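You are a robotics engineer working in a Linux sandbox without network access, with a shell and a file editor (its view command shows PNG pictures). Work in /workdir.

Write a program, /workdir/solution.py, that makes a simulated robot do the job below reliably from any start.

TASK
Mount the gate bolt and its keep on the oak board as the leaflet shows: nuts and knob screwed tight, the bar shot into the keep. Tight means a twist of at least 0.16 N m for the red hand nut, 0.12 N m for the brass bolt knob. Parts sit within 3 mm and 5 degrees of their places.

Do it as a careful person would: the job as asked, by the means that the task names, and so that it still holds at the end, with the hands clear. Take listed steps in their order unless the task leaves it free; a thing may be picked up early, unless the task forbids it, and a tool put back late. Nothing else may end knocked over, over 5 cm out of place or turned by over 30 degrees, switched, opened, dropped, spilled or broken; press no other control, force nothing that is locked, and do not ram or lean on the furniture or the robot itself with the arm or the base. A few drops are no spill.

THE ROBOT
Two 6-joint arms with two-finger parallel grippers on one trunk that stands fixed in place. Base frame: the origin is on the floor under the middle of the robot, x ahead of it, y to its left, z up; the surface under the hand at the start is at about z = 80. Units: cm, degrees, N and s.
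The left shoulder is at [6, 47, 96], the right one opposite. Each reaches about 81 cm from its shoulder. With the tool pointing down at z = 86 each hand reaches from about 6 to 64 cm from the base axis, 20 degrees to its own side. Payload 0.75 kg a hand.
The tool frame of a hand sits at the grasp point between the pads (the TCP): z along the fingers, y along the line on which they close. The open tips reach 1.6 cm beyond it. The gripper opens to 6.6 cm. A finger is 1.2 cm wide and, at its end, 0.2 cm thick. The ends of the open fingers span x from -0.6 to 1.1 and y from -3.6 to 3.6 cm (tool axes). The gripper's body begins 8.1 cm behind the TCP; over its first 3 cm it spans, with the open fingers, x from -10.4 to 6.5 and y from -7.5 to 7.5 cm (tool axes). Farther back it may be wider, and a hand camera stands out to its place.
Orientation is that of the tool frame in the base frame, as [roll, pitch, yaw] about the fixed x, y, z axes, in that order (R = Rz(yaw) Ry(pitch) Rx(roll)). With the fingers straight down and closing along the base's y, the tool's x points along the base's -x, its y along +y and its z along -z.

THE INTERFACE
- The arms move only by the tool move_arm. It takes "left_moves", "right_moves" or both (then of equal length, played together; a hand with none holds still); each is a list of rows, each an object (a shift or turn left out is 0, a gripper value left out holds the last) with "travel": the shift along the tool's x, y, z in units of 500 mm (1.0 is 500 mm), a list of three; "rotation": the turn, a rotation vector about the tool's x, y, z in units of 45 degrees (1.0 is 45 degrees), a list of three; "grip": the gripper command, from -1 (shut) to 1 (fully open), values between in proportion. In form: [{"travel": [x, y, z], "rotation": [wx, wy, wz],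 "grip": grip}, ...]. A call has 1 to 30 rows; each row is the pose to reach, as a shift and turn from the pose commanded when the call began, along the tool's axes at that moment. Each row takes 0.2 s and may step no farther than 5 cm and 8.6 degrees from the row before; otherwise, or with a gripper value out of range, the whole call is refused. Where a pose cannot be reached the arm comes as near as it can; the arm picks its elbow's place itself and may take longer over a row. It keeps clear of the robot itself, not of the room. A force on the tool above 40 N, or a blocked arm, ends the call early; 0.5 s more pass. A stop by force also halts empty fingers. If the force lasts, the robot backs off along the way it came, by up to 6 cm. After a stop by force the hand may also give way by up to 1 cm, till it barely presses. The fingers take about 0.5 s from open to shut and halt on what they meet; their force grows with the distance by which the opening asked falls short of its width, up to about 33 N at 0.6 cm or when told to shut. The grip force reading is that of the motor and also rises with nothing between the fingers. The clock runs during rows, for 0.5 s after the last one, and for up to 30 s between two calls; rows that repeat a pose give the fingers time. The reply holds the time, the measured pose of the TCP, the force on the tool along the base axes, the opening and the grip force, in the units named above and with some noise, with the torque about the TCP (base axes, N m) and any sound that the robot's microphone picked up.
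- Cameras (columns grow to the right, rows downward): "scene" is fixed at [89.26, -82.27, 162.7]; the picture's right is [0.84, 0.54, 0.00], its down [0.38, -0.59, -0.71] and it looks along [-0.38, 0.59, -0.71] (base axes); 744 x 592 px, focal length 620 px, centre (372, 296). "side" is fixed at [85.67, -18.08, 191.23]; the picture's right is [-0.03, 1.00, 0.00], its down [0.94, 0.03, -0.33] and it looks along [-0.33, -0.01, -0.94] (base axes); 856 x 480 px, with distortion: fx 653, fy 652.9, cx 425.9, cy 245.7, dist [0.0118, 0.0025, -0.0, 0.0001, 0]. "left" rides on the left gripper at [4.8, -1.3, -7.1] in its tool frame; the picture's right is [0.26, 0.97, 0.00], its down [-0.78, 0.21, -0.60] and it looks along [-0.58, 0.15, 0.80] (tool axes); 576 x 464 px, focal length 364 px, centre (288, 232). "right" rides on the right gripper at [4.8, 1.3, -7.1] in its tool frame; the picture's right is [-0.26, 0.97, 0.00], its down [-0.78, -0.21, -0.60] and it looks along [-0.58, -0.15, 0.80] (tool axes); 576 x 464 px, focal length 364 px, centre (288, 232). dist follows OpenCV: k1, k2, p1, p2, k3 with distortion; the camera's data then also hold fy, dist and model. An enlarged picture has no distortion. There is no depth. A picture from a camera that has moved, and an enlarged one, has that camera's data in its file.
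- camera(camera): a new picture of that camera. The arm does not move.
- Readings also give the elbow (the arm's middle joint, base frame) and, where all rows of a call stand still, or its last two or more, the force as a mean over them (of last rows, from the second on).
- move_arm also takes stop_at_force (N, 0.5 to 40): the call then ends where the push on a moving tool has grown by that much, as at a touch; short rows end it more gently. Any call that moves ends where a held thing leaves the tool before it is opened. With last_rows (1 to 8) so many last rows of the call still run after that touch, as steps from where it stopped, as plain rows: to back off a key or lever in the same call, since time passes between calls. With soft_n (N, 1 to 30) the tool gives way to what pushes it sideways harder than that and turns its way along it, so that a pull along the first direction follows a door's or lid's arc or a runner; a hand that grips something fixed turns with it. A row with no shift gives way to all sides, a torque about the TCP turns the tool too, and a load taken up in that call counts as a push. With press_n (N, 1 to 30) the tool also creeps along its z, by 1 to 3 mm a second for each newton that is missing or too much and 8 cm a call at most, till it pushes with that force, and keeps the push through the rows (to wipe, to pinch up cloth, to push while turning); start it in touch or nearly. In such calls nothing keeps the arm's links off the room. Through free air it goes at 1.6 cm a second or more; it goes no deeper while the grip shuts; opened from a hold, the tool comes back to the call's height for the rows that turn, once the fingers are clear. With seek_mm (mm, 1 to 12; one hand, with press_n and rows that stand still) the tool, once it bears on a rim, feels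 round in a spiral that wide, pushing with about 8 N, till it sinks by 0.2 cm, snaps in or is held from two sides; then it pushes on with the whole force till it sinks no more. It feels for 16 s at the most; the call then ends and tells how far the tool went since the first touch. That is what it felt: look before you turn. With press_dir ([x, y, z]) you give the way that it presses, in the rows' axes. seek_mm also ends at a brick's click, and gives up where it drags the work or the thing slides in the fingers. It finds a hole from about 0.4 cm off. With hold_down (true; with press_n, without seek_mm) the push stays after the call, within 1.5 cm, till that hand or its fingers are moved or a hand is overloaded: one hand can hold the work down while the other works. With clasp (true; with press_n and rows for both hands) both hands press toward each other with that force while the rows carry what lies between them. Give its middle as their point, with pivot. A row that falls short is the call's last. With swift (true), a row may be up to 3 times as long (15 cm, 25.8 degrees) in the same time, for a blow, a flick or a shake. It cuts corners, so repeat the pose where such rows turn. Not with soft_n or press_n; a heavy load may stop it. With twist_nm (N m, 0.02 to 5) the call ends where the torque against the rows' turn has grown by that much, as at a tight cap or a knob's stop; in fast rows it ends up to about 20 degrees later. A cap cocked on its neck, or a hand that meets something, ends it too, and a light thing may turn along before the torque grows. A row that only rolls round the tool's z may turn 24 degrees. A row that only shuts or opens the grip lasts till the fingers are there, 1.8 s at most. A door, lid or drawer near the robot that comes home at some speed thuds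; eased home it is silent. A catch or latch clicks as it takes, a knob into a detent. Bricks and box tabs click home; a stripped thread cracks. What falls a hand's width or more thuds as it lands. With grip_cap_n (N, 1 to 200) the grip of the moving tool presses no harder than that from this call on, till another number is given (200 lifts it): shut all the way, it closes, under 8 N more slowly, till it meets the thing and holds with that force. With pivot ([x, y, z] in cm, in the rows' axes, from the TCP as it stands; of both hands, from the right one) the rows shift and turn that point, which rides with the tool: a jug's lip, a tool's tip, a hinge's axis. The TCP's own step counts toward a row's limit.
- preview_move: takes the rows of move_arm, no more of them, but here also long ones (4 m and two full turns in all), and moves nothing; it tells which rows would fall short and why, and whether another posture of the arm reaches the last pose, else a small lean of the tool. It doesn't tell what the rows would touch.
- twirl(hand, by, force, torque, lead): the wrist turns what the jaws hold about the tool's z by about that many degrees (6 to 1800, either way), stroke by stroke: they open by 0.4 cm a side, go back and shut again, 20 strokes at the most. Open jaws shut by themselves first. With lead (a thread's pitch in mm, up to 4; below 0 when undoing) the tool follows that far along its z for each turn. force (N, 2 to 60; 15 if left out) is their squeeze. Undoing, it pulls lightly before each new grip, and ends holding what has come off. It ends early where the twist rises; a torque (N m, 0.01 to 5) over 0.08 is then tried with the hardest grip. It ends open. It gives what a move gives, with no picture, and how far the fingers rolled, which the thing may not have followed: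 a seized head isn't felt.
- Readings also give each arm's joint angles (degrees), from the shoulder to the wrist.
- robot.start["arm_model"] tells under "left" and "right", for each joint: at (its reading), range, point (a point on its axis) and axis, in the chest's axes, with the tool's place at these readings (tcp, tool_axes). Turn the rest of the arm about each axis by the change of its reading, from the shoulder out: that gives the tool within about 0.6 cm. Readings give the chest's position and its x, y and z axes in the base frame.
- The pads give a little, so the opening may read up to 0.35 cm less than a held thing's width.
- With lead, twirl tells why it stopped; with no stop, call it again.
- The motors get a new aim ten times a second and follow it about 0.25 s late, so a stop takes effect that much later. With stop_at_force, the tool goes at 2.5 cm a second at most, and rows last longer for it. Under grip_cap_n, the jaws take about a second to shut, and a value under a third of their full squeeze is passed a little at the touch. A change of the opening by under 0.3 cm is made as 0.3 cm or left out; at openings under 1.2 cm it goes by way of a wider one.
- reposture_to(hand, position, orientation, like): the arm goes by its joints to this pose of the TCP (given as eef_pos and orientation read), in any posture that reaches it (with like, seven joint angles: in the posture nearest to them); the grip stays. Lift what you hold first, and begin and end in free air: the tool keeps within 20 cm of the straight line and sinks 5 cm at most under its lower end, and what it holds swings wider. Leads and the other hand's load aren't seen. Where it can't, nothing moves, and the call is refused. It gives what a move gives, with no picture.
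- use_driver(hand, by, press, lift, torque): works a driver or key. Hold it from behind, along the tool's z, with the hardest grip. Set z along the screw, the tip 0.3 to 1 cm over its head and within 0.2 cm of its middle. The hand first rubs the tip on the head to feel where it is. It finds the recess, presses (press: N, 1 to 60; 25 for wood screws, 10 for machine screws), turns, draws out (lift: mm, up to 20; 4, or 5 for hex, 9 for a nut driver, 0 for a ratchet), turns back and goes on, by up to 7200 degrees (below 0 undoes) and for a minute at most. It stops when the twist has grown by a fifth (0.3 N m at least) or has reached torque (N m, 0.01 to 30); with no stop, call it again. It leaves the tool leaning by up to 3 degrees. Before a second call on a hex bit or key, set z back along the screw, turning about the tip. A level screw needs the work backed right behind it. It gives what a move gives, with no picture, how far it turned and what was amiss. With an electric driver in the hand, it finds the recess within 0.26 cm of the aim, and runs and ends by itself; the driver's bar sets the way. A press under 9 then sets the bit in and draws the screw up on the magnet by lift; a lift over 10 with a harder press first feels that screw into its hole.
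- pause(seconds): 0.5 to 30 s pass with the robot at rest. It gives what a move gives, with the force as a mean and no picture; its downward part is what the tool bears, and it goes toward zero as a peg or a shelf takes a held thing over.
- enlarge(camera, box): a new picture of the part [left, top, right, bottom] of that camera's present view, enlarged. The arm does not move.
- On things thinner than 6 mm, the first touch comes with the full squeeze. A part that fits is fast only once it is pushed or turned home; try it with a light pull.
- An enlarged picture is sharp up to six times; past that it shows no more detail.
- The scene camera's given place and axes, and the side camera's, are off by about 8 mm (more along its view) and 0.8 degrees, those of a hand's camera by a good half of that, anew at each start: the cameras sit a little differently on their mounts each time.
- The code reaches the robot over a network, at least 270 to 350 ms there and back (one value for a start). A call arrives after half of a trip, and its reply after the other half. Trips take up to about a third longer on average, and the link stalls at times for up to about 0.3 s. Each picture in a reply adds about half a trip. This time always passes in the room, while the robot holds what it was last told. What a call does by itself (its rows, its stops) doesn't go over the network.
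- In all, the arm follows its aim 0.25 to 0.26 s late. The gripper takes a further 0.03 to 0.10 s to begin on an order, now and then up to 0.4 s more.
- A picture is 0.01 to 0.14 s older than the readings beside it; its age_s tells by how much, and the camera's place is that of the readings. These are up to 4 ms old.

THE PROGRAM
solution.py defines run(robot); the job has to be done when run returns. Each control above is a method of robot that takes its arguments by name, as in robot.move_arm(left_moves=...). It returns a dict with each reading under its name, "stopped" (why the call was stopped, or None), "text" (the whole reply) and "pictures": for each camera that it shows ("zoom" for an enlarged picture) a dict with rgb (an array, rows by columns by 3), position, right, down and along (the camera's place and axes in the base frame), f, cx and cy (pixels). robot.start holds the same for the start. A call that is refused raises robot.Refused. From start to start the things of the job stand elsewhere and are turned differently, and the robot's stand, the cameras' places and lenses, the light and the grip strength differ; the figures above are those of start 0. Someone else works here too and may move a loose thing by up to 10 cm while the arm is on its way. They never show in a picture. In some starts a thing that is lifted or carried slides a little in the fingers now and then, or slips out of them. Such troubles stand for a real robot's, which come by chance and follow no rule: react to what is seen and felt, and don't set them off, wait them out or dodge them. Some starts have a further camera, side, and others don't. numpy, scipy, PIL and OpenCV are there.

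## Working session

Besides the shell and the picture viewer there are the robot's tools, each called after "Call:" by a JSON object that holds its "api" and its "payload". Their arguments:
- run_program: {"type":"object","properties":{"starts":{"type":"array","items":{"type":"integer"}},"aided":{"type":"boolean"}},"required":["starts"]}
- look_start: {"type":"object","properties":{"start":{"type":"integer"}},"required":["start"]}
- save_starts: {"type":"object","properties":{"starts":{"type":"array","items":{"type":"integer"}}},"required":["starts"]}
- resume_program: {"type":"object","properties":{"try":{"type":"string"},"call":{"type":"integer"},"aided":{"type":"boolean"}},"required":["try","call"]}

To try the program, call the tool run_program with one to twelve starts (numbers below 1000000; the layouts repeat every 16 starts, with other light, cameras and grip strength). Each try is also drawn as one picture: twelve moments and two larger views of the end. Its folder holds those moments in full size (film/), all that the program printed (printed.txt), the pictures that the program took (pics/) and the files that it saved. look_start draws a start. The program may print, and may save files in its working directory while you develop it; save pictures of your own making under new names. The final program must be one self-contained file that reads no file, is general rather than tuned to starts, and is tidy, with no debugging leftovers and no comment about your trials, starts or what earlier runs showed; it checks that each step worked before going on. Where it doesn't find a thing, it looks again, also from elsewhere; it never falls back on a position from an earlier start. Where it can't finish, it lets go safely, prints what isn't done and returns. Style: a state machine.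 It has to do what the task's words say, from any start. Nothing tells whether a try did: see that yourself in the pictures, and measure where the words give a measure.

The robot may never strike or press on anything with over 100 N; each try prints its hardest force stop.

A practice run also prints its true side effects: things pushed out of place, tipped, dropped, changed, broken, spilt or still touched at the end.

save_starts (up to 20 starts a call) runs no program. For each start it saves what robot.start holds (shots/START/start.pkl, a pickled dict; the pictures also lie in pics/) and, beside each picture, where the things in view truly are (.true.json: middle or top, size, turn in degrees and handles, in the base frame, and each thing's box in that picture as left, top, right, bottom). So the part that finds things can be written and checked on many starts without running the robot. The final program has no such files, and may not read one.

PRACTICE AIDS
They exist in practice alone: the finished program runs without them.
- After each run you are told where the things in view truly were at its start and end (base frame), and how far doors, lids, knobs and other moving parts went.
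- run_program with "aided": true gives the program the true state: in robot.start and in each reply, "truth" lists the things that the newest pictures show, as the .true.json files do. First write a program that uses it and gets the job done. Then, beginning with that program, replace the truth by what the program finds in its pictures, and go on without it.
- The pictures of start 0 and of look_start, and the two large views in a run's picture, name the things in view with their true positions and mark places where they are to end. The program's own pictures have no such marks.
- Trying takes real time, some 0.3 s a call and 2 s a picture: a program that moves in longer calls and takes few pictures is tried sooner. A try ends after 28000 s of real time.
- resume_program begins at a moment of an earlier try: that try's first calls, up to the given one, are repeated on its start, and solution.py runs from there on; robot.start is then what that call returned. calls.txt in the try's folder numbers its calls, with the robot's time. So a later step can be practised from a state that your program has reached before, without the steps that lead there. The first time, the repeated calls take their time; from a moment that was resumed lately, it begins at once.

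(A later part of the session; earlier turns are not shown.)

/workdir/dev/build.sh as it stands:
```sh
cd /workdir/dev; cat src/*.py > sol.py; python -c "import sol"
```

```bash
cd /workdir; bash dev/build.sh; wc -l dev/sol.py dev/src/*.py; awk 'length>120{print FILENAME": "FNR}' dev/sol.py; python -c "import pyflakes" ; cat solution.py; ls
```

```text
  2432 dev/sol.py
   158 dev/src/10_geo.py
   352 dev/src/20_shape.py
   280 dev/src/30_arm.py
    89 dev/src/40_calib.py
   377 dev/src/50_find.py
   350 dev/src/60_plan.py
   299 dev/src/70_hands.py
   527 dev/src/80_job.py
  4864 total
import sys;sys.path.insert(0,'/workdir/dev')
from dev import *
run=runner(until=lambda job:job.setbacks>=3,limit=2700)
dev
pics
runs
shots
solution.py
start0Traceback (most recent call last):
  File "<string>", line 1, in <module>
    import pyflakes
ModuleNotFoundError: No module named 'pyflakes'
```

```bash
cd /workdir; cat dev/src/80_job.py
```

```text
# ---------------------------------------------------------------- the job

class State(Enum):
    CALIBRATE = auto()
    SURVEY = auto()
    PLAN = auto()
    PICK = auto()
    RELAY = auto()
    HAND_OVER = auto()
    SEAT = auto()
    CHECK = auto()
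    SCREW = auto()
    RESTORE = auto()
    TIGHTEN = auto()
    INSERT = auto()
    SHOOT = auto()
    INSPECT = auto()
    SLIDE = auto()
    RECOVER = auto()
    GIVE_UP = auto()
    DONE = auto()


def around(xy, radius, heights):
    return np.array([[xy[0] + x, xy[1] + y, z] for x in (-radius, radius) for y in (-radius, radius) for z in heights])


class Job:
    """Each state is a method of the same name that returns the next state."""

    SETBACKS = 7  # allowed for each step
    RUNNING_GRIP = 22.0

    def __init__(self, robot):
        self.bench = Bench()
        self.hands = Hands(robot, self.bench)
        self.state, self.todo, self.step = State.CALIBRATE, list(STEPS), STEPS[0]
        self.arm = self.choice = None
        self.surveys = self.setbacks = self.plans = self.strokes = self.inspections = 0

    def advance(self):
        try:
            self.state = getattr(self, self.state.name.lower())()
        except Setback as setback:
            print(f"{self.step.name}, {self.state.name.lower()}: {setback}")
            self.setbacks += 1
            self.state = State.RECOVER if self.setbacks <= self.SETBACKS else State.GIVE_UP

    def planner(self, step=None):
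        return Planner(self.bench, self.hands.arms, step or self.step)

    def finish_step(self):
        print(f"{self.step.name}: done")
        self.todo.remove(self.step)
        self.setbacks = self.plans = self.strokes = 0
        return State.PLAN

    def marks(self):
        """Points on the oak board that show where the present part has to go."""
        kind, place = self.step.kind, self.step.place
        if kind is BAR:
            guide = around((REAR_GUIDE + 0.5, 0), 1.0, (SHEET, GUIDE_TOP))
            return np.vstack([guide, around((REAR_GUIDE + 1, 0), 3, [0])])
        if kind is KNOB:
            return around(self.bench.mounted["bar"].T[:2, 3], 0.6, [BAR_Z + 0.65])
        studs = {PLATE: STUDS[:2], KEEP: [STUDS[2], (KEEP_X, 2)], NUT: [place[:2, 3]]}[kind]
        return np.vstack([around(xy, 0.35, (SHEET, STUD_TOP)) for xy in studs])

    def calibrate(self):
        return self.survey(calibrate=True)

    def survey(self, calibrate=False):
        calibrate = calibrate or any(arm.mount is arm.given_mount for arm in self.hands.arms)
        self.surveys += 1
        views, matches = self.hands.look_round(self.surveys - 1, calibrate)
        if matches < 40:
            raise Setback("too little of the table is seen to check the arms against")
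        missed = self.bench.survey(views, [step.kind for step in self.todo if step.name not in self.bench.mounted])
        if OAK in missed:
            raise Setback("the oak board is not found")
        return State.PLAN

    def plan(self):
        if not self.todo:
            return State.INSPECT
        self.step, self.plans = self.todo[0], self.plans + 1
        if self.plans > 12:
            self.plans = 0
            raise Setback("no headway")
        if self.step.name in self.bench.mounted:
            return State.SHOOT if self.step.kind is BAR else State.SCREW
        things = [thing for thing in self.bench.loose if thing.kind is self.step.kind]
        self.choice = self.planner().fetch(things)
        if not self.choice:
            raise Setback(f"the {self.step.kind.name} is {'out of reach' if things else 'not found'}")
        self.arm = self.choice.arm
        return State.PICK

    def pick(self):
        arm, pick, thing, kind = self.arm, self.choice, self.choice.thing, self.step.kind
        self.hands.park(self.hands.other(arm))
        self.hands.travel(arm, thing.T @ pick.T @ shift(0, 0, -HOVER))
        view, planned = arm.look(thing.corners, 2.5), thing.T @ pick.T
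        ground = shift(*thing.middle[:2], max(TABLE, thing.corners[:, 2].min() - 0.4))
        T, share = recognise(kind, [thing.T] + [ground @ rest for rest in kind.rests if kind is NUT], view)
        if share < 0.85 * kind.sure:
            self.bench.refuted.append(thing)
            raise Setback(f"the {kind.name} is not where it was")
        thing.T = self.bench.rested(kind, alike(kind, T, thing.T), view)
        if kind is BAR and hole_depth(thing.T, [view]) < UNSEEN:
            thing.T = hole_up(thing.T, [view])
        change = difference(thing.T @ pick.T @ shift(PAD), planned @ shift(PAD))
        if np.linalg.norm(change[:3]) > 1.2 or np.linalg.norm(change[3:]) > 7:
            return State.PLAN
        arm.jaws(pick.grip.opening)
        self.hands.grasp(arm, thing, pick, view, lying=True)
        self.bench.loose.remove(thing)
        arm.slide_to(shift(0, 0, HOVER / 2) @ arm.T, 0.8)
        self.hands.sight_held(arm)
        if pick.spot is not None:
            return State.RELAY
        return State.HAND_OVER if pick.grip.use == GIVE else State.INSERT if kind is BAR else State.SEAT

    def relay(self):
        self.hands.set_down(self.arm, self.choice.spot)
        return State.PLAN

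    def offer(self, giver, taker):
        """Holds the part out to the other hand, which looks at it; returns it, the way to take it and the picture."""
        kind = self.step.kind
        _, meeting = self.planner().meeting(giver, inv(giver.held.T), giver.grip.opening)
        if not meeting:
            raise Setback("the hands cannot meet")
        place, take = meeting
        self.hands.park(taker)
        self.hands.travel(giver, place @ inv(giver.held.T))
        self.hands.sight_held(giver)
        thing = Thing(kind, giver.load)
        self.hands.travel(taker, thing.T @ take.T @ shift(0, 0, -HOVER))
        view = taker.look(thing.corners, 2.0)
        T, share = recognise(kind, [thing.T], view)
        if share < 0.7 * kind.sure:
            raise Setback(f"the {kind.name} is not seen in the other hand")
        thing.T = alike(kind, T, thing.T)
        return thing, take, view

    def hand_over(self):
        giver, taker, kind = self.arm, self.hands.other(self.arm), self.step.kind
        faces = [giver.held.T @ turn(roll * X) for roll in ((0, 180, 90, -90) if kind is BAR else (0,))]
        for giver.held.T in [T for T in faces if kind is not BAR or T[2, 2] > -0.5]:
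            thing, take, view = self.offer(giver, taker)
            if kind is not BAR or hole_depth(thing.T, [view]) >= UNSEEN:
                break
        else:
            raise Setback("the bar's hole is not seen")
        taker.jaws(take.grip.opening)
        self.hands.grasp(taker, thing, take, view, lying=False)
        self.hands.let_go(giver, 1.8, HOVER)
        self.hands.park(giver)
        self.hands.sight_held(taker)
        self.arm = taker
        return State.INSERT if kind is BAR else State.SEAT

    def place_of(self, step):
        """Where a part belongs on the oak board, as the parts under it really lie."""
        return shift(*self.bench.mounted["bar"].T[:2, 3], step.place[2, 3]) if step.kind is KNOB else step.place

    def arc(self, arm, grip=None):
        first, last = self.planner().arc(arm, grip or SCREWING[self.step.kind])
        if first - last < 30:
            raise Setback("there is no room to turn the hand")
        return first, last

    def first_stroke(self, arm):
        """The spin at which the held part meets its place, and by how much it is then screwed."""
        G = inv(arm.held.T)
        if not self.step.thread:
            return self.planner().mounting(arm, G, arm.grip.opening)[1], 0
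        if angle(G[:3, 2], -Z) > 22:
            raise Setback(f"the {self.step.kind.name} has tipped in the fingers")
        first, last = self.arc(arm, replace(arm.grip, T=G))
        stroke = min(first - last - 8, 360 if angle(G[:3, 2], -Z) < 4 else 110)
        return turn((first + last + stroke) / 2 * Z), stroke

    def seat(self):
        arm, step, bench, hands = self.arm, self.step, self.bench, self.hands
        depth = step.entry - step.thread if step.thread else 0.5
        for aside in (0 * X, 0 * X, 0.15 * X, -0.15 * X, 0.15 * Y, -0.15 * Y):
            spin, stroke = self.first_stroke(arm)
            T = bench.oak.T @ self.place_of(step) @ spin @ inv(arm.held.T)
            hands.travel(arm, hands.vantage(arm, T, apply(bench.oak.T, self.marks())))
            views = hands.sight_oak(arm, self.marks())
            if step.kind is KNOB:
                bench.refit("bar", views, (0.3, 0.05, 0.01, 0.01, 0.01, 0.2), CLOSE_SPANS[1:])
            hands.sight_marks(views, self.marks())
            arm.slide_to(bench.oak.T @ self.place_of(step) @ shift(0, 0, step.entry + 0.8) @ spin @ inv(arm.held.T))
            hands.sight_held(arm)
            hands.sight_marks(hands.glance(arm, self.marks()), self.marks())
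            goal = bench.oak.T @ self.place_of(step) @ shift(aside) @ spin
            past = hands.lower(arm, goal, step.entry, depth)
            if self.start_thread(goal, past - depth, stroke) if stroke else past > 0.2 and hands.is_down(arm, goal):
                break
            arm.slide_to(shift(0, 0, goal[2, 3] + step.entry + 1 - arm.load[2, 3]) @ arm.T, 0.5, learn=False)
        else:
            raise Setback(f"the {step.kind.name} does not go on")
        if step.thread:
            bench.mounted[step.name] = Thing(step.kind, self.place_of(step) @ shift(0, 0, step.thread - PITCH))
            arm.held = None
            if angle(arm.T[:3, 2], -Z) > 4:
                hands.let_go(arm)
            return State.SCREW
        if step.kind is PLATE:
            self.make_room(arm)
        hands.let_go(arm, 1.0)
        return State.CHECK

    def start_thread(self, goal, deeper, stroke):
        """Turns the held part if it stands where its thread begins, or that much deeper; true if the thread took."""
        arm, T = self.arm, self.arm.load
        if not -0.3 < deeper < 0.4 or np.linalg.norm((T - goal)[:2, 3]) > 0.4 or angle(T[:3, 2], Z) > 9:
            return False
        self.hands.wind(arm, pose(swing(T[:3, 2], Z) @ T[:3, :3], T[:3, 3]), stroke, 2.5)
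        return self.hands.is_fast(arm, self.marks())

    def check(self):
        """Looks whether the plate or the keep lies flat on its studs."""
        step, bench = self.step, self.bench
        part = bench.mounted[step.name] = Thing(step.kind, step.place)
        try:
            views = self.hands.sight_oak(self.arm, part.corners, step.name)
            self.hands.sight_marks(views, self.marks(), step.name)
            share = bench.refit(step.name, views, (0.3, 0.3, 0.5, 3, 3, 2), CLOSE_SPANS)
        finally:
            del bench.mounted[step.name]
        off = difference(part.T, step.place)
        if share < 0.8 * step.kind.sure or np.linalg.norm(off[:3]) > 0.45 or np.linalg.norm(off[3:]) > 5:
            raise Setback(f"the {step.kind.name} does not lie in its place")
        bench.mounted[step.name] = Thing(step.kind, step.place)
        return self.finish_step()

    def make_room(self, arm):
        """Draws the oak board a little away from the leaflet if a hand could hardly turn the keep's nut there."""
        oak, was = self.bench.oak, self.bench.oak.T
        for distance in (0, 1.5, 2.0, 2.5):
            oak.T = was @ shift(-distance, 0, 0)
            first, last = self.planner(STEPS[4]).arc(self.hands.arms[0], SCREWING[NUT])
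            if first - last >= 150:
                break
        if distance:
            self.bench.home = oak.T[:3, 3]
            arm.slide_to(shift(oak.T[:3, 3] - was[:3, 3]) @ arm.T, 0.3, learn=False)

    def regrip(self, spin, force):
        """Takes hold of the part that is being screwed, at that spin of the hand; returns the part's pose."""
        arm, step, bench, hands, grip = self.arm, self.step, self.bench, self.hands, SCREWING[self.step.kind]
        part = bench.mounted[step.name]

        def place():
            return bench.oak.T @ shift(part.T[:3, 3]) @ turn(spin * Z)

        far = np.linalg.norm(arm.miss(place() @ grip.T, PAD)[:3]) > 1.5
        arm.held = None
        arm.jaws(grip.opening)
        arm.realign()
        if far:
            hands.travel(arm, place() @ grip.T @ shift(0, 0, -3))
        else:
            arm.roll(arm.joints_for(place() @ grip.T)[5] - arm.q[5])
        views = hands.sight_oak(arm, part.corners, step.name)
        if bench.refit(step.name, views, (0.1, 0.1, 0.3, 0.5, 0.5, 0.01), CLOSE_SPANS[1:]) < 0.8 * step.kind.sure:
            del bench.mounted[step.name]
            raise Setback(f"the {step.kind.name} is not on its thread")
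        if step.kind is KNOB:
            bench.mounted["bar"].T = shift(part.T[0, 3], 0, BAR_Z)
        hands.close_in(arm, place() @ grip.T, grip, force)
        return place()

    def screw(self):
        step = self.step
        if self.arm.opening:
            arcs = [(self.planner().arc(arm, SCREWING[step.kind]), arm) for arm in self.hands.arms]
            self.arm = max(arcs, key=lambda found: found[0][0] - found[0][1] + 60 * (found[1] is self.arm))[1]
            self.hands.park(self.hands.other(self.arm))
        first, last = self.arc(self.arm)
        T = self.regrip(first, self.RUNNING_GRIP)
        self.strokes += (first - last) / 360
        if self.strokes > step.thread / PITCH + 5:
            self.strokes = 0
            raise Setback(f"the {step.kind.name} does not get tight")
        tight = self.hands.wind(self.arm, T, first - last - 5, 1.5)
        part = self.bench.mounted[step.name]
        part.T = shift(0, 0, 0 if tight else -PITCH * (first - last) / 360) @ part.T
        if not tight:
            return State.SCREW
        return State.RESTORE if step.kind is NUT and np.linalg.norm(self.bench.way_home()) > 1.8 else State.TIGHTEN

    def restore(self):
        """Draws the oak board back to its place by the nut, since screwing makes it creep."""
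        arm, oak = self.arm, self.bench.oak
        self.regrip(np.mean(self.arc(arm)), 200)
        start = arm.T
        arm.slide_to(shift(self.bench.way_home()) @ start, 0.3, learn=False)
        oak.T = shift((arm.T - start)[:3, 3] * [1, 1, 0]) @ oak.T
        return State.TIGHTEN

    def tighten(self):
        step, arm = self.step, self.arm
        first, last = self.arc(arm)
        T, turned = self.regrip(first, 200), 0
        while arm.twist < step.torque:
            turned += 2.5 if arm.twist > 0.06 else 5
            if turned > min(45, first - last):
                return State.SCREW
            arm.follow([arm.joints_for(T @ shift(0, 0, -0.1) @ turn(-turned * Z) @ SCREWING[step.kind].T)], False, 4.0)
        height = self.bench.mounted[step.name].T[2, 3] - step.place[2, 3]
        self.hands.let_go(arm)
        if height > 0.3:
            raise Setback(f"the {step.kind.name} is tight but stands {height:.1f} cm too high")
        self.bench.mounted[step.name].T = self.place_of(step)
        return self.finish_step()

    def channel(self, x):
        """The bar's pose in the guides with its middle at x on the oak board. Once through the rear guide its
        nose is kept down on the plate, where it cannot miss the next one's height."""
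        through = ramp(x, GATES[0] + 2, GATES[1] - 2)
        nose = self.bench.on_oak("bolt plate").T @ shift(x + 8.5 - PLATE_X, 0, BAR_Z + 0.08 * (1 - through))
        return nose @ turn(0.8 * through * Y) @ shift(-8.5, 0, 0)

    def bar_x(self, arm):
        return (inv(self.bench.oak.T) @ arm.load)[0, 3]

    def feed(self, arm, gate):
        """Takes the held bar's nose into a guide; if it pushes the board along instead, it is aimed otherwise."""
        nose = apply(arm.held.T, 8.5 * X)
        first = gate == GATES[0]
        aims = [shift(aside) for aside in (0 * Y, 0 * Y, 0.25 * Z, 0.25 * Y, -0.25 * Y, -0.25 * Z)] if first else [
            turn(tilt) for tilt in (0 * Y, 0.8 * Y, 0.5 * Y + 1.6 * Z, 0.5 * Y - 1.6 * Z)]
        for aim in aims:
            arm.slide_to(self.channel(gate - 0.6) @ aim @ inv(arm.held.T), 0.5, learn=first)
            self.hands.watch_bar(arm)
            T, along = self.channel(gate - 0.3) @ aim @ inv(arm.held.T), self.bench.oak.T[:3, 0]
            arm.settle(T, nose, along, 0.06 if first else 0.12, 0.25)
            T = shift(1.4 * along) @ T
            arm.slide_to(T, 0.2, learn=False)
            short = arm.miss(T, PAD)[:3] @ along
            if short > 0.2:
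                arm.slide_to(shift(min(short, 0.8) * along) @ T, 0.2, learn=False)
            self.hands.watch_bar(arm)
            if self.bar_x(arm) > gate + 0.7:
                return
        arm.slide_to(self.channel(gate - 1.5) @ inv(arm.held.T), 0.5)
        raise Setback("the bar does not go into the guide")

    def push(self, arm):
        """Slides the held bar on as far as the hand can go with it."""
        self.hands.align_scene(arm)
        end = self.planner().farthest(arm, inv(arm.held.T), arm.grip.width, self.bar_x(arm))
        for gate in GATES[GATES + 0.7 > self.bar_x(arm)]:
            if end < gate + 1.1:
                end = min(end, gate - 0.5)
                break
            self.feed(arm, gate)
        for x in np.linspace(self.bar_x(arm), end, 2 + int(max(0, end - self.bar_x(arm)) / 2.5))[1:]:
            arm.slide_to(self.channel(x) @ inv(arm.held.T), 0.4, learn=False)
            self.hands.watch_bar(arm)
            if self.bar_x(arm) < x - 1:
                break

    def insert(self):
        arm, bench, hands = self.arm, self.bench, self.hands
        arm.held.T = alike(BAR, arm.held.T, inv(arm.grip.T))
        T = self.channel(BAR_BALANCED - 1) @ inv(arm.held.T)
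        hands.travel(arm, hands.vantage(arm, T, apply(bench.oak.T, self.marks()), (4.5, 6)))
        hands.sight_oak(arm, self.marks())
        arm.slide_to(shift(0, 0, 3.5) @ self.channel(BAR_START - 0.8) @ inv(arm.held.T))
        hands.sight_held(arm)
        arm.slide_to(self.channel(BAR_START - 0.8) @ inv(arm.held.T), 0.8)
        hands.sight_held(arm)
        try:
            self.push(arm)
            if self.bar_x(arm) < BAR_BALANCED - 2:
                raise Setback("the hand cannot take the bar far enough")
        except Setback:
            self.withdraw(arm)
            raise
        bench.mounted["bar"] = Thing(BAR, shift(self.bar_x(arm), 0, BAR_Z))
        hands.let_go(arm)
        return State.SHOOT

    def withdraw(self, arm):
        """Draws the bar back out of the guide. Unless it is seen to come out, it counts as being in there."""
        bench, x = self.bench, self.bar_x(arm)
        bench.mounted["bar"] = Thing(BAR, shift(x, 0, BAR_Z))
        if arm.width > 0.5:
            arm.slide_to(shift(min(0, BAR_START - 1 - x) * bench.oak.T[:3, 0]) @ arm.T, 0.4)
            self.hands.sight_oak(arm, self.marks(), "bar")
        if self.bar_x(arm) < GATES[0]:
            del bench.mounted["bar"]

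    def refit_bar(self, views):
        """Measures where the bar lies in the guides; returns how far along the oak board its middle is."""
        bar, sigma = self.bench.mounted["bar"], (0.5, 0.1, 0.1, 0.1, 2, 1)
        if bar.T[0, 3] > GATES[1] + 0.7:
            bar.T, sigma = shift(bar.T[0, 3], 0, BAR_Z), (0.5, 0.05, 0.01, 0.01, 0.01, 0.3)
        if self.bench.refit("bar", views, sigma, (0.8,) + CLOSE_SPANS) < 0.8 * BAR.sure:
            del self.bench.mounted["bar"]
            raise Setback("the bar is not in the guides")
        return bar.T[0, 3]

    def sight_bar(self, arm):
        points = apply(self.bench.mounted["bar"].T, [[-8.5, 0, 0], [1, 0, 0]])
        return self.refit_bar(self.hands.sight_oak(arm, points, "bar"))

    def shoot(self):
        bench, hands, bar = self.bench, self.hands, self.bench.mounted["bar"]
        self.strokes += 1
        if self.strokes > 7:
            self.strokes = 0
            raise Setback("the bar does not go home")
        x = bar.T[0, 3]
        pick = self.planner().pushing(BAR_ENDS, x) if x < GATES[2] - 1.7 else None
        pick = pick or self.planner().pushing(BAR_NUDGES, x)
        if not pick:
            raise Setback("the bar's end is out of reach")
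        arm, grip = pick.arm, pick.grip
        self.arm = arm
        hands.park(hands.other(arm))
        arm.jaws(arm.WIDEST)
        hands.travel(arm, bench.on_oak("bar").T @ grip.T @ shift(0, 0, -3.5))
        if self.sight_bar(arm) < BAR_X - 0.5:
            T = bench.on_oak("bar").T
            arm.jaws(grip.opening)
            if grip.width:
                hands.close_in(arm, T @ grip.T, grip)
                T = flat(T, bench.oak.T @ shift(0, 0, BAR_Z)) if bar.T[0, 3] > REAR_GUIDE else T
                arm.held, arm.grip = Thing(BAR, gripped(BAR, inv(arm.T) @ T)), grip
                self.push(arm)
                bar.T = shift(self.bar_x(arm), 0, BAR_Z)
                hands.let_go(arm)
            else:
                P = placed(grip.T, hand_balls(0.0, arm.sign, FINE))
                slack = -8.5 - P[np.abs(P[:, 2]) < 0.55, 0].max()
                arm.slide_to(T @ shift(slack - 0.5, 0, 0) @ grip.T, 0.8)
                arm.settle(T @ shift(slack - 0.4, 0, 0) @ grip.T, PAD, T[:3, 0], 0.08)
                way = min(BAR_X + 0.1, max(bar.T[0, 3], GATES[2]) + 1.8) - bar.T[0, 3]
                arm.slide_to(T @ shift(slack + way, 0, 0) @ grip.T, 0.25)
                bar.T = shift((inv(bench.oak.T) @ arm.T @ inv(grip.T))[0, 3] - slack, 0, BAR_Z)
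                arm.slide_to(shift(-0.5 * T[:3, 0]) @ arm.T)
                arm.jaws(arm.WIDEST)
                hands.back_off(arm, 3.5)
            self.sight_bar(arm)
        return self.finish_step() if bar.T[0, 3] > BAR_X - 0.55 else State.SHOOT

    def inspect(self):
        """Looks the finished work over, and goes back to what is not in its place."""
        arm, bench, hands = self.arm, self.bench, self.hands
        self.inspections += 1
        points = np.vstack([thing.corners for thing in bench.mounted.values()])
        T = bench.oak.T @ shift(0, 0, 6) @ turn(np.mean(self.arc(arm)) * Z) @ DOWN
        arm.jaws(arm.WIDEST)
        hands.travel(arm, hands.vantage(arm, T, apply(bench.oak.T, points), (3, 6)))
        views = hands.sight_oak(arm, points, "bar")
        hands.sight_marks(views, points, "bar")
        for step in (step for step in STEPS if step.kind is not BAR):
            if bench.refit(step.name, views, (0.2, 0.1, 0.03, 0.3, 0.3, 0.5), CLOSE_SPANS) < 0.8 * step.kind.sure:
                print(f"{step.name}: not plainly seen in the last look")
        off = bench.mounted["knob"].T[0, 3] - BAR_X
        bench.mounted["bar"].T = shift(BAR_X + off, 0, BAR_Z)
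        if abs(off) > 0.13 and self.inspections < 5:
            return State.SLIDE
        if abs(off) > 0.3:
            print(f"not done: the bar is {abs(off):.1f} cm from its place")
        for arm in hands.arms:
            hands.park(arm)
        return State.DONE

    def slide(self):
        """Moves the bar to its place by its knob."""
        arm, bench = self.arm, self.bench
        off = bench.mounted["bar"].T[0, 3] - BAR_X
        self.regrip(np.mean(self.arc(arm)), self.RUNNING_GRIP)
        goal = shift(-off * bench.oak.T[:3, 0]) @ arm.T
        arm.slide_to(goal, 0.2, learn=False)
        arm.settle(goal, PAD, within=0.06)
        for name in ("bar", "knob"):
            bench.mounted[name].T = shift(-off, 0, 0) @ bench.mounted[name].T
        self.hands.let_go(arm)
        return State.INSPECT

    def free_hands(self):
        """Gets both hands clear of the work, and sets down what they hold."""
        for arm in self.hands.arms:
            holding = arm.held and self.step.name not in self.bench.mounted and arm.width > 0.5
            if not holding:
                self.hands.let_go(arm, 1.0 * (arm.opening < 0.1), 4.0 * (arm.T[2, 3] < TABLE + 20))
        for arm in self.hands.arms:
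            if arm.held:
                self.hands.park(self.hands.other(arm))
                arm.slide_to(shift(0, 0, 2) @ arm.T)
                thing, grip = Thing(arm.held.kind, self.choice.thing.T), replace(arm.grip, T=inv(arm.held.T))
                if grip.use == MOUNT:  # the knob cannot stand on its tip
                    thing.T = shift(thing.middle) @ DOWN @ turn(-40 * (thing.kind is KNOB) * Y) @ arm.held.T
                pick = self.planner().relay(thing, [Pick(arm, thing, np.eye(4), grip)], self.hands.room(arm), False)[1]
                self.hands.set_down(arm, pick.spot if pick else self.choice.thing.T)

    def recover(self):
        self.free_hands()
        self.todo = [step for step in STEPS if step in self.todo or step.name not in self.bench.mounted]
        return State.SURVEY

    def give_up(self):
        try:
            self.free_hands()
            for arm in self.hands.arms:
                self.hands.park(arm)
        except Setback as setback:
            print(f"could not clear the hands: {setback}")
        print("not done:", ", ".join(step.name for step in self.todo) or "the last look over the work")
        return State.DONE


def run(robot):
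    job = Job(robot)
    while job.state is not State.DONE:
        job.advance()
```

```bash
cd /workdir; cat dev/src/70_hands.py
```

```text
# ---------------------------------------------------------------- handling

# Where each hand looks from: x, y to its own side, z, yaw to its own side, lean.
OUTLOOKS = [(17, 24, 112, 0, 0), (18, 4, 111, -10, 0), (31, 2, 107, -20, 0), (30, 12, 107, 55, 0), (40, 8, 105, 0, 12),
            (42, 22, 110, 0, 8), (30, 18, 111, 0, 0), (40, 35, 110, 0, 8), (26, 36, 112, 20, 0)]


class Hands:
    """Both arms at work over the bench."""

    def __init__(self, robot, bench):
        self.robot, self.bench, self.arms = robot, bench, [Arm(robot, side) for side in ("right", "left")]
        self.scene = View(robot.start["pictures"]["scene"])

    def other(self, arm):
        return self.arms[1 - self.arms.index(arm)]

    def room(self, arm, but=None, clutter=()):
        other = self.other(arm)
        held = Thing(other.held.kind, other.load).boxes if other.held else []
        return Room([*self.bench.boxes(but), *held, *clutter], other.bulk(other.q, other.width))

    def travel(self, arm, T):
        """Swings the arm to a pose, rising on the way as far as it takes to clear all things."""
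        arm.realign()
        room, t = self.room(arm, clutter=self.bench.clutter()), np.linspace(0, 1, 25)[:, None]
        line = arm.q + t * (arm.joints_for(T) - arm.q)
        hump = np.sin(np.pi / 2 * np.minimum(1, 4 * np.minimum(t, 1 - t))) * [0, -1, 0, 0, 1, 0]
        P = arm.held.corners if arm.held else PAD[None]
        load = np.vstack([np.c_[P.mean(0) + k * (P - P.mean(0)), np.zeros(len(P))] for k in (1, 0.6, 0.2)])
        way = t[:, 0] * (np.linalg.norm(T[:3, 3] - arm.T[:3, 3]) + np.ptp(line[:, 5]) / 8)
        routes = []
        for rise in (0, 3, 6, 10, 15, 22):
            route = np.clip(line + rise * hump, arm.chain.low + 0.5, arm.chain.high - 0.5)
            gaps = np.array([room.gaps(np.vstack([arm.bulk(q, arm.width), placed(arm.chain.forward(q), load)])).min()
                             for q in route])
            needed = np.minimum(2.5, np.minimum(gaps[0] + 0.3 * way, gaps[-1] + 0.3 * way[::-1]) - 0.3)
            routes.append(((needed - gaps).max(), route))
            if routes[-1][0] <= 0:
                break
        path = arm.paced(min(routes, key=lambda r: r[0])[1], 2.4 if arm.held else 3.2)
        arm.follow(path + path[-1:])

    def park(self, arm):
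        T = pointing_down((15, 30 * arm.sign, 113))
        if np.linalg.norm(arm.miss(T)) > 8:
            self.travel(arm, T)

    def look_round(self, variation, calibrate=False):
        """Pictures of the whole bench from both hands; each variation looks from other places."""
        views, k = [], variation % 4
        for arm in self.arms:
            self.park(arm)
        for arm in self.arms:
            if arm.opening < arm.WIDEST:
                arm.jaws(arm.WIDEST)
            for i, (x, y, z, yaw, lean) in enumerate(OUTLOOKS[:9 if arm.sign > 0 or variation else 7]):
                y, z, yaw = y + (0, 3, 1, 5)[k], z - (0, 1, 4, 2)[k], yaw + (0, 20, -20, 40)[k]
                self.travel(arm, pose(rot(-lean * Y), (x, y * arm.sign, z)) @ pointing_down((0, 0, 0), yaw * arm.sign))
                if calibrate and i >= 2 and arm.mount is arm.given_mount:
                    measure_mount(arm)
                views.append(arm.look())
            self.park(arm)
        for view in views:
            view.arm.mask_fingers(view)
        return views, min(measure_joints(self.arms, views))

    def cover_load(self, arm, view):
        for part in arm.held.boxes if arm.held else []:
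            signs = ROD_CORNERS if arm.held.kind in ROUND else BOX_CORNERS
            view.cover(corners([part], view.T @ inv(arm.mount), signs), 0.008 * view.f)
        return view

    def vantage(self, arm, T, points, heights=(3, 5)):
        """A pose near T from which the camera sees these points past the fingers and what they hold."""
        room, lens, options = self.room(arm), arm.lens, []
        across = unit(T[:3, 1] * [1, 1, 0])
        for x, y, z in itertools.product((0, -2.5, 2.5, 5), (0, -4, 4, -7, 7), heights):
            A = shift(x * np.cross(across, -Z) + y * across + z * Z) @ T
            lens.T, lens.width = A @ arm.mount, arm.width
            arm.mask_fingers(lens)
            hidden = 1 - self.cover_load(arm, lens).shows(points).mean()
            options.append((10 * hidden + 0.3 * np.linalg.norm([x, y, z]), A))
        return cheapest([cost for cost, _ in options], lambda i: (
            options[i][0] + 0.3 * strain(arm, options[i][1], arm.width, room, 0.0), options[i][1]))[1]

    def glance(self, arm, points):
        """The hand's whole view, and an enlarged one of these points on the oak board."""
        return [self.cover_load(arm, view) for view in (arm.look(), arm.look(apply(self.bench.oak.T, points), 1.5))]

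    def sight_oak(self, arm, points, but=None):
        """Measures the oak board's pose, most exactly near these points on it; returns the pictures.
        Its height and its level are changed only as far as the pictures plainly show them."""
        oak, views = self.bench.oak, self.glance(arm, points)
        sights, frame = [(self.bench.assembly(but), view) for view in views], shift(np.mean(points, 0))
        level = pose(swing(oak.T[:3, 2], Z) @ oak.T[:3, :3], apply(oak.T, frame[:3, 3])) @ inv(frame)
        firm, loose = (1, 1, 0.01, 0.06, 0.06, 3), (1, 1, 0.3, 0.6, 0.6, 3)
        fits = [fit(sights, oak.T, sigma, spans, level, frame)
                for sigma in (firm, loose) for spans in (CLOSE_SPANS, (1.2, 0.8) + CLOSE_SPANS)]
        T, share = surest(fits[:2] + [(T, share - 0.04) for T, share in fits[2:]])
        if share < 0.5:
            starts = [oak.T @ frame @ shift(x, y, 0) @ turn(yaw * Z) @ inv(frame)
                      for x, y in ((0, 0), (1.2, 0), (-1.2, 0), (0, 1.2), (0, -1.2)) for yaw in (0, -9, 9)]
            T, share = surest([(T, share)] + [fit(sights, start, loose, (1.2, 0.8) + CLOSE_SPANS, frame=frame)
                                              for start in starts])
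        if share < 0.4:
            raise Setback("the oak board is not where it was")
        oak.T = T
        return views

    def sight_marks(self, views, marks, but=None):
        """Shifts the oak board's pose a little, until it is where the pictures show it: as a whole, and then
        what lies close to these marks."""
        oak, sigma, frame = self.bench.oak, (0.12, 0.12, 0.01, 0.01, 0.01, 0.8), shift(np.mean(marks, 0))
        for near in (None, marks):
            sights = [(self.bench.assembly(but, near), view) for view in views]
            T, share = fit(sights, oak.T, sigma, CLOSE_SPANS[1:] + (0.07,), frame=frame)
            if share > 0.4:
                oak.T = T

    def sight_held(self, arm):
        """Measures how the part sits in the fingers."""
        held = arm.held
        if abs(arm.width - arm.grip.width + 0.12) > 0.33:
            raise Setback(f"the {arm.side} hand has no proper hold on the {held.kind.name}")
        view = arm.look(apply(arm.T, held.corners))
        view.T, frame = arm.mount, inv(held.T) @ shift(PAD)
        sigma, last = (0.4, 0.08, 0.3, 4 if arm.grip.width > 5 else 1.5, 6, 1.5), held.T
        if held.kind is BAR:  # its shiny faces show too little of their depth and their roll
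            sigma, last = (0.3, 0.015, 0.03, 0.05, 0.7, 0.3), gripped(BAR, held.T)
        if held.kind in ROUND:
            sigma, last = (0.4, 0.08, 0.3, 0.6, 6, 0.6), gripped(held.kind, held.T)

        def from_slip(x=0, z=0, tilt=0):
            start = shift(PAD + [x, 0, z]) @ turn(tilt * Y) @ shift(-PAD) @ last
            T, share = fit_close(held.kind, [view], start, sigma, CLOSE_SPANS, frame)
            if held.kind is KNOB:  # seen end on, its bare outline would fit too easily
                share = 0.5 + (share - 0.5) * min(1, edge_points(KNOB.shape, T, view)[4].sum() / 80)
            return T, share - 0.01 * bool(tilt) - 0.06 * bool(x or z)

        end_on = held.kind is KNOB and arm.grip.use == MOUNT
        T, share = surest(from_slip(tilt=tilt) for tilt in (range(-24, 25, 6) if end_on else [0]))
        if share < max(0.6, held.kind.sure):
            slips = itertools.product([0] if held.kind is BAR else (-0.6, 0, 0.6), (0, 0.5), (-28, -14, 0, 14, 28))
            T, share = surest([(T, share), *itertools.starmap(from_slip, slips)])
        if share < 0.7 * held.kind.sure:
            raise Setback(f"the {held.kind.name} is not seen in the {arm.side} hand")
        held.T = T
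        return view

    def overview(self, arm, shifts):
        """A picture from the fixed camera, and the oak board's pose in it, sought at these shifts from the known."""
        oak, half = self.bench.oak, self.scene.size / 8
        middle = np.clip(self.scene.project(apply(oak.T, -5 * X)), half, self.scene.size - half)
        box = [int(round(v)) for v in np.r_[middle - half, middle + half]]
        view = View(self.robot.enlarge(camera="scene", box=box)["pictures"]["zoom"])
        view.T = self.scene.T
        arm.mask_fingers(view, own=False)
        for *middle, radius in arm.bulk(arm.q, arm.width):
            view.cover(middle + radius * ROD_CORNERS[:, :2] @ view.T[:3, :2].T)
        sights, sigma = [(self.bench.assembly("bar"), view)], (1, 1, 0.01, 0.01, 0.01, 2)
        T, share = surest(fit(sights, oak.T @ shift(*xy, 0), sigma, (1.2, 0.8) + CLOSE_SPANS[:4]) for xy in shifts)
        if share < 0.35:
            raise Setback("the fixed camera does not show the oak board")
        return view, flat(T, oak.T)

    def align_scene(self, arm):
        """Sets the fixed camera's pose so that it sees the oak board where the arm knows it to be."""
        _, T = self.overview(arm, itertools.product((0, -1.7, 1.7), repeat=2))
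        self.scene.T = self.bench.oak.T @ inv(T) @ self.scene.T

    def watch_bar(self, arm):
        """Sets the oak board's pose by the bar in the hand, as the fixed camera shows the two.
        The bar's ends are mostly hidden, so along its length the arm's readings count."""
        oak, sigma = self.bench.oak, (0.01, 0.3, 0.01, 0.01, 0.01, 0.5)
        view, seen = self.overview(arm, ((0, 0), (1.2, 0)))
        oak.T = seen
        T, share = surest(self.bench.fit_part("bar", BAR, arm.load @ shift(aside * Y), [view], sigma, CLOSE_SPANS[1:])
                          for aside in (0, -0.4, 0.4))
        if share > 0.45:
            D = inv(arm.load) @ flat(T, arm.load)
            oak.T = flat(arm.load @ inv(pose(D[:3, :3], D[1, 3] * Y)) @ inv(arm.load) @ seen, seen)
        if (inv(oak.T) @ arm.load)[0, 3] > GATES[0] + 0.9:  # the guide holds the two in line
            oak.T = oak.T @ shift(0, -apply(inv(arm.load) @ oak.T, [REAR_GUIDE + 1, 0, BAR_Z])[1], 0)
        self.scene.T = oak.T @ inv(seen) @ self.scene.T

    def close_in(self, arm, T, grip, force=200):
        """Brings the open fingers the last short way to the pose T and shuts them."""
        near = T @ shift(0, 0, -0.8)
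        if np.linalg.norm(arm.miss(T, PAD)[:3]) > 1.2:
            arm.slide_to(near, 0.8)
            arm.settle(near, PAD, T[:3, 2], 0.08, 0.4)
        arm.slide_to(T, 0.4, learn=False)
        if np.linalg.norm(arm.miss(T, PAD)[:3]) > 0.12:
            arm.trim(T, PAD, T[:3, 2], 0.05)
        if np.linalg.norm(arm.miss(T, PAD)[:3]) > 0.4:
            arm.settle(T, PAD, T[:3, 2], 0.2)
        arm.jaws(0, force)
        if abs(arm.width - grip.width + 0.12) > 0.33:
            raise Setback(f"the {arm.side} hand closed to {arm.width:.1f} cm, not on {grip.width:.1f} cm")

    def grasp(self, arm, thing, pick, view, lying):
        """Takes a part of which a first picture has been taken from behind the grip."""
        kind = thing.kind
        arm.slide_to(thing.T @ pick.T @ shift(0, 0, -2.5))
        views = [view, arm.look(thing.corners)]
        T, share = fit_close(kind, views, thing.T, 0.5 * np.array(kind.sigma), CLOSE_SPANS)
        if share < 0.75 * kind.sure:
            raise Setback(f"the {kind.name} is not where it was")
        thing.T = self.bench.rested(kind, alike(kind, T, thing.T), view) if lying else alike(kind, T, thing.T)
        target = thing.T @ pick.T
        self.close_in(arm, target, pick.grip)
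        arm.held, arm.grip = Thing(kind, gripped(kind, inv(arm.T) @ thing.T)), pick.grip

    def let_go(self, arm, gap=1.4, back=4.0):
        arm.held = None
        arm.jaws(arm.width + gap)
        self.back_off(arm, back)

    def back_off(self, arm, back):
        """Draws the hand back along the fingers, as far as the arm reaches."""
        for share in (1, 0.6, 0.3):
            T = arm.T @ shift(0, 0, -back * share)
            if arm.chain.solve(T, 1.0) is not None:
                return arm.slide_to(T)

    def set_down(self, arm, spot):
        """Puts the held part down loose, feeling for the ground."""
        self.travel(arm, shift(0, 0, 3) @ spot @ inv(arm.held.T))
        with contextlib.suppress(Setback):
            self.sight_held(arm)
        T = spot @ inv(arm.held.T)
        arm.slide_to(shift(0, 0, 0.6) @ T)
        for depth in (0.25, 0.55, 0.9):
            arm.slide_to(shift(0, 0, -depth) @ T, 0.3, learn=False)
            if arm.miss(shift(0, 0, -depth) @ T, PAD)[2] < -0.2:
                break
        self.bench.loose.append(Thing(arm.held.kind, levelled(arm.held.kind, arm.load)))
        self.let_go(arm)

    def lower(self, arm, goal, entry, depth):
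        """Lowers the held part over its goal till it is that deep past the entry; returns how far past the entry
        it is then seen. If it bears on the rim, it feels round in a spiral."""
        def at(height, aside=0j):
            return shift(aside.real, aside.imag, height) @ goal @ inv(arm.held.T)

        def sunk():
            self.sight_held(arm)
            return entry + goal[2, 3] - arm.load[2, 3]

        arm.slide_to(at(entry + 0.35), 0.8)
        arm.settle(at(entry + 0.25), arm.held.T[:3, 3], within=0.04, slack=0.12)
        arm.slide_to(at(entry - depth), 0.2, learn=False)
        arm.follow([arm.joints_for(at(entry - depth))] * 3, False, press=2.0)
        past = sunk()
        if past > 0.4 * depth or past < -0.4 or angle(arm.load[:3, 2], Z) > (8 if arm.held.kind in ROUND else 12):
            return past
        turns = np.linspace(0, 3, 27)
        spiral = min(0.28, 1.5 * depth) * np.minimum(turns / 2.5, (3 - turns) / 0.5) * np.exp(2j * np.pi * turns)
        heights = entry - past - np.interp(turns, (0, 2.5, 3), (0.05, 0.1, depth))
        arm.follow([arm.joints_for(at(*step)) for step in zip(heights, spiral)], False, press=1.5)
        return sunk()

    def sight_move(self, arm, marks, move, but=None):
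        """How much of a move that the hand has just made the oak board has gone along with."""
        oak, frame = self.bench.oak.T, shift(np.mean(marks, 0))
        sights = [(self.bench.assembly(but), view) for view in self.glance(arm, marks)]
        sigma = np.r_[0.05 + 0.2 * np.abs(move @ oak[:3, :3]), 0.3, 0.3, 0.5]
        T, _ = surest([fit(sights, shift(part * move) @ oak, sigma, CLOSE_SPANS[2:], frame=frame)
                       for part in (0, 0.35, 0.7)])
        return ((T - oak) @ frame)[:3, 3]

    def is_fast(self, arm, marks):
        """Tries the held part with a light pull. The oak board may come up with it, so the pictures have to tell."""
        self.sight_marks(self.glance(arm, marks), marks)
        rest = arm.T
        arm.slide_to(shift(0, 0, 0.9) @ rest, 0.25, learn=False)
        rise = (arm.T - rest)[:3, 3]
        fast = (rise - self.sight_move(arm, marks, rise))[2] < 0.35
        if fast:
            arm.slide_to(rest, 0.3, learn=False)
        return fast

    def is_down(self, arm, goal):
        """Presses the held part lightly onto its goal; true if it is seen to get there."""
        arm.slide_to(shift(0, 0, -0.15) @ goal @ inv(arm.held.T), 0.3, learn=False)
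        self.sight_held(arm)
        return arm.load[2, 3] - goal[2, 3] < 0.6

    def wind(self, arm, T, degrees, press):
        """Turns a gripped part, now at T, clockwise by that much, pressing on it; true if it met its seat."""
        G, angles = inv(T) @ arm.T, np.linspace(2, degrees, int(degrees / 8) + 2)
        for leg in np.array_split(angles, len(angles) // 31 + 1):
            path = [arm.joints_for(T @ shift(0, 0, -0.05 - PITCH * a / 360) @ turn(-a * Z) @ G) for a in leg]
            if arm.follow(path, False, press, twist_nm=0.07) or arm.twist > 0.13:
                return True
        return False
```

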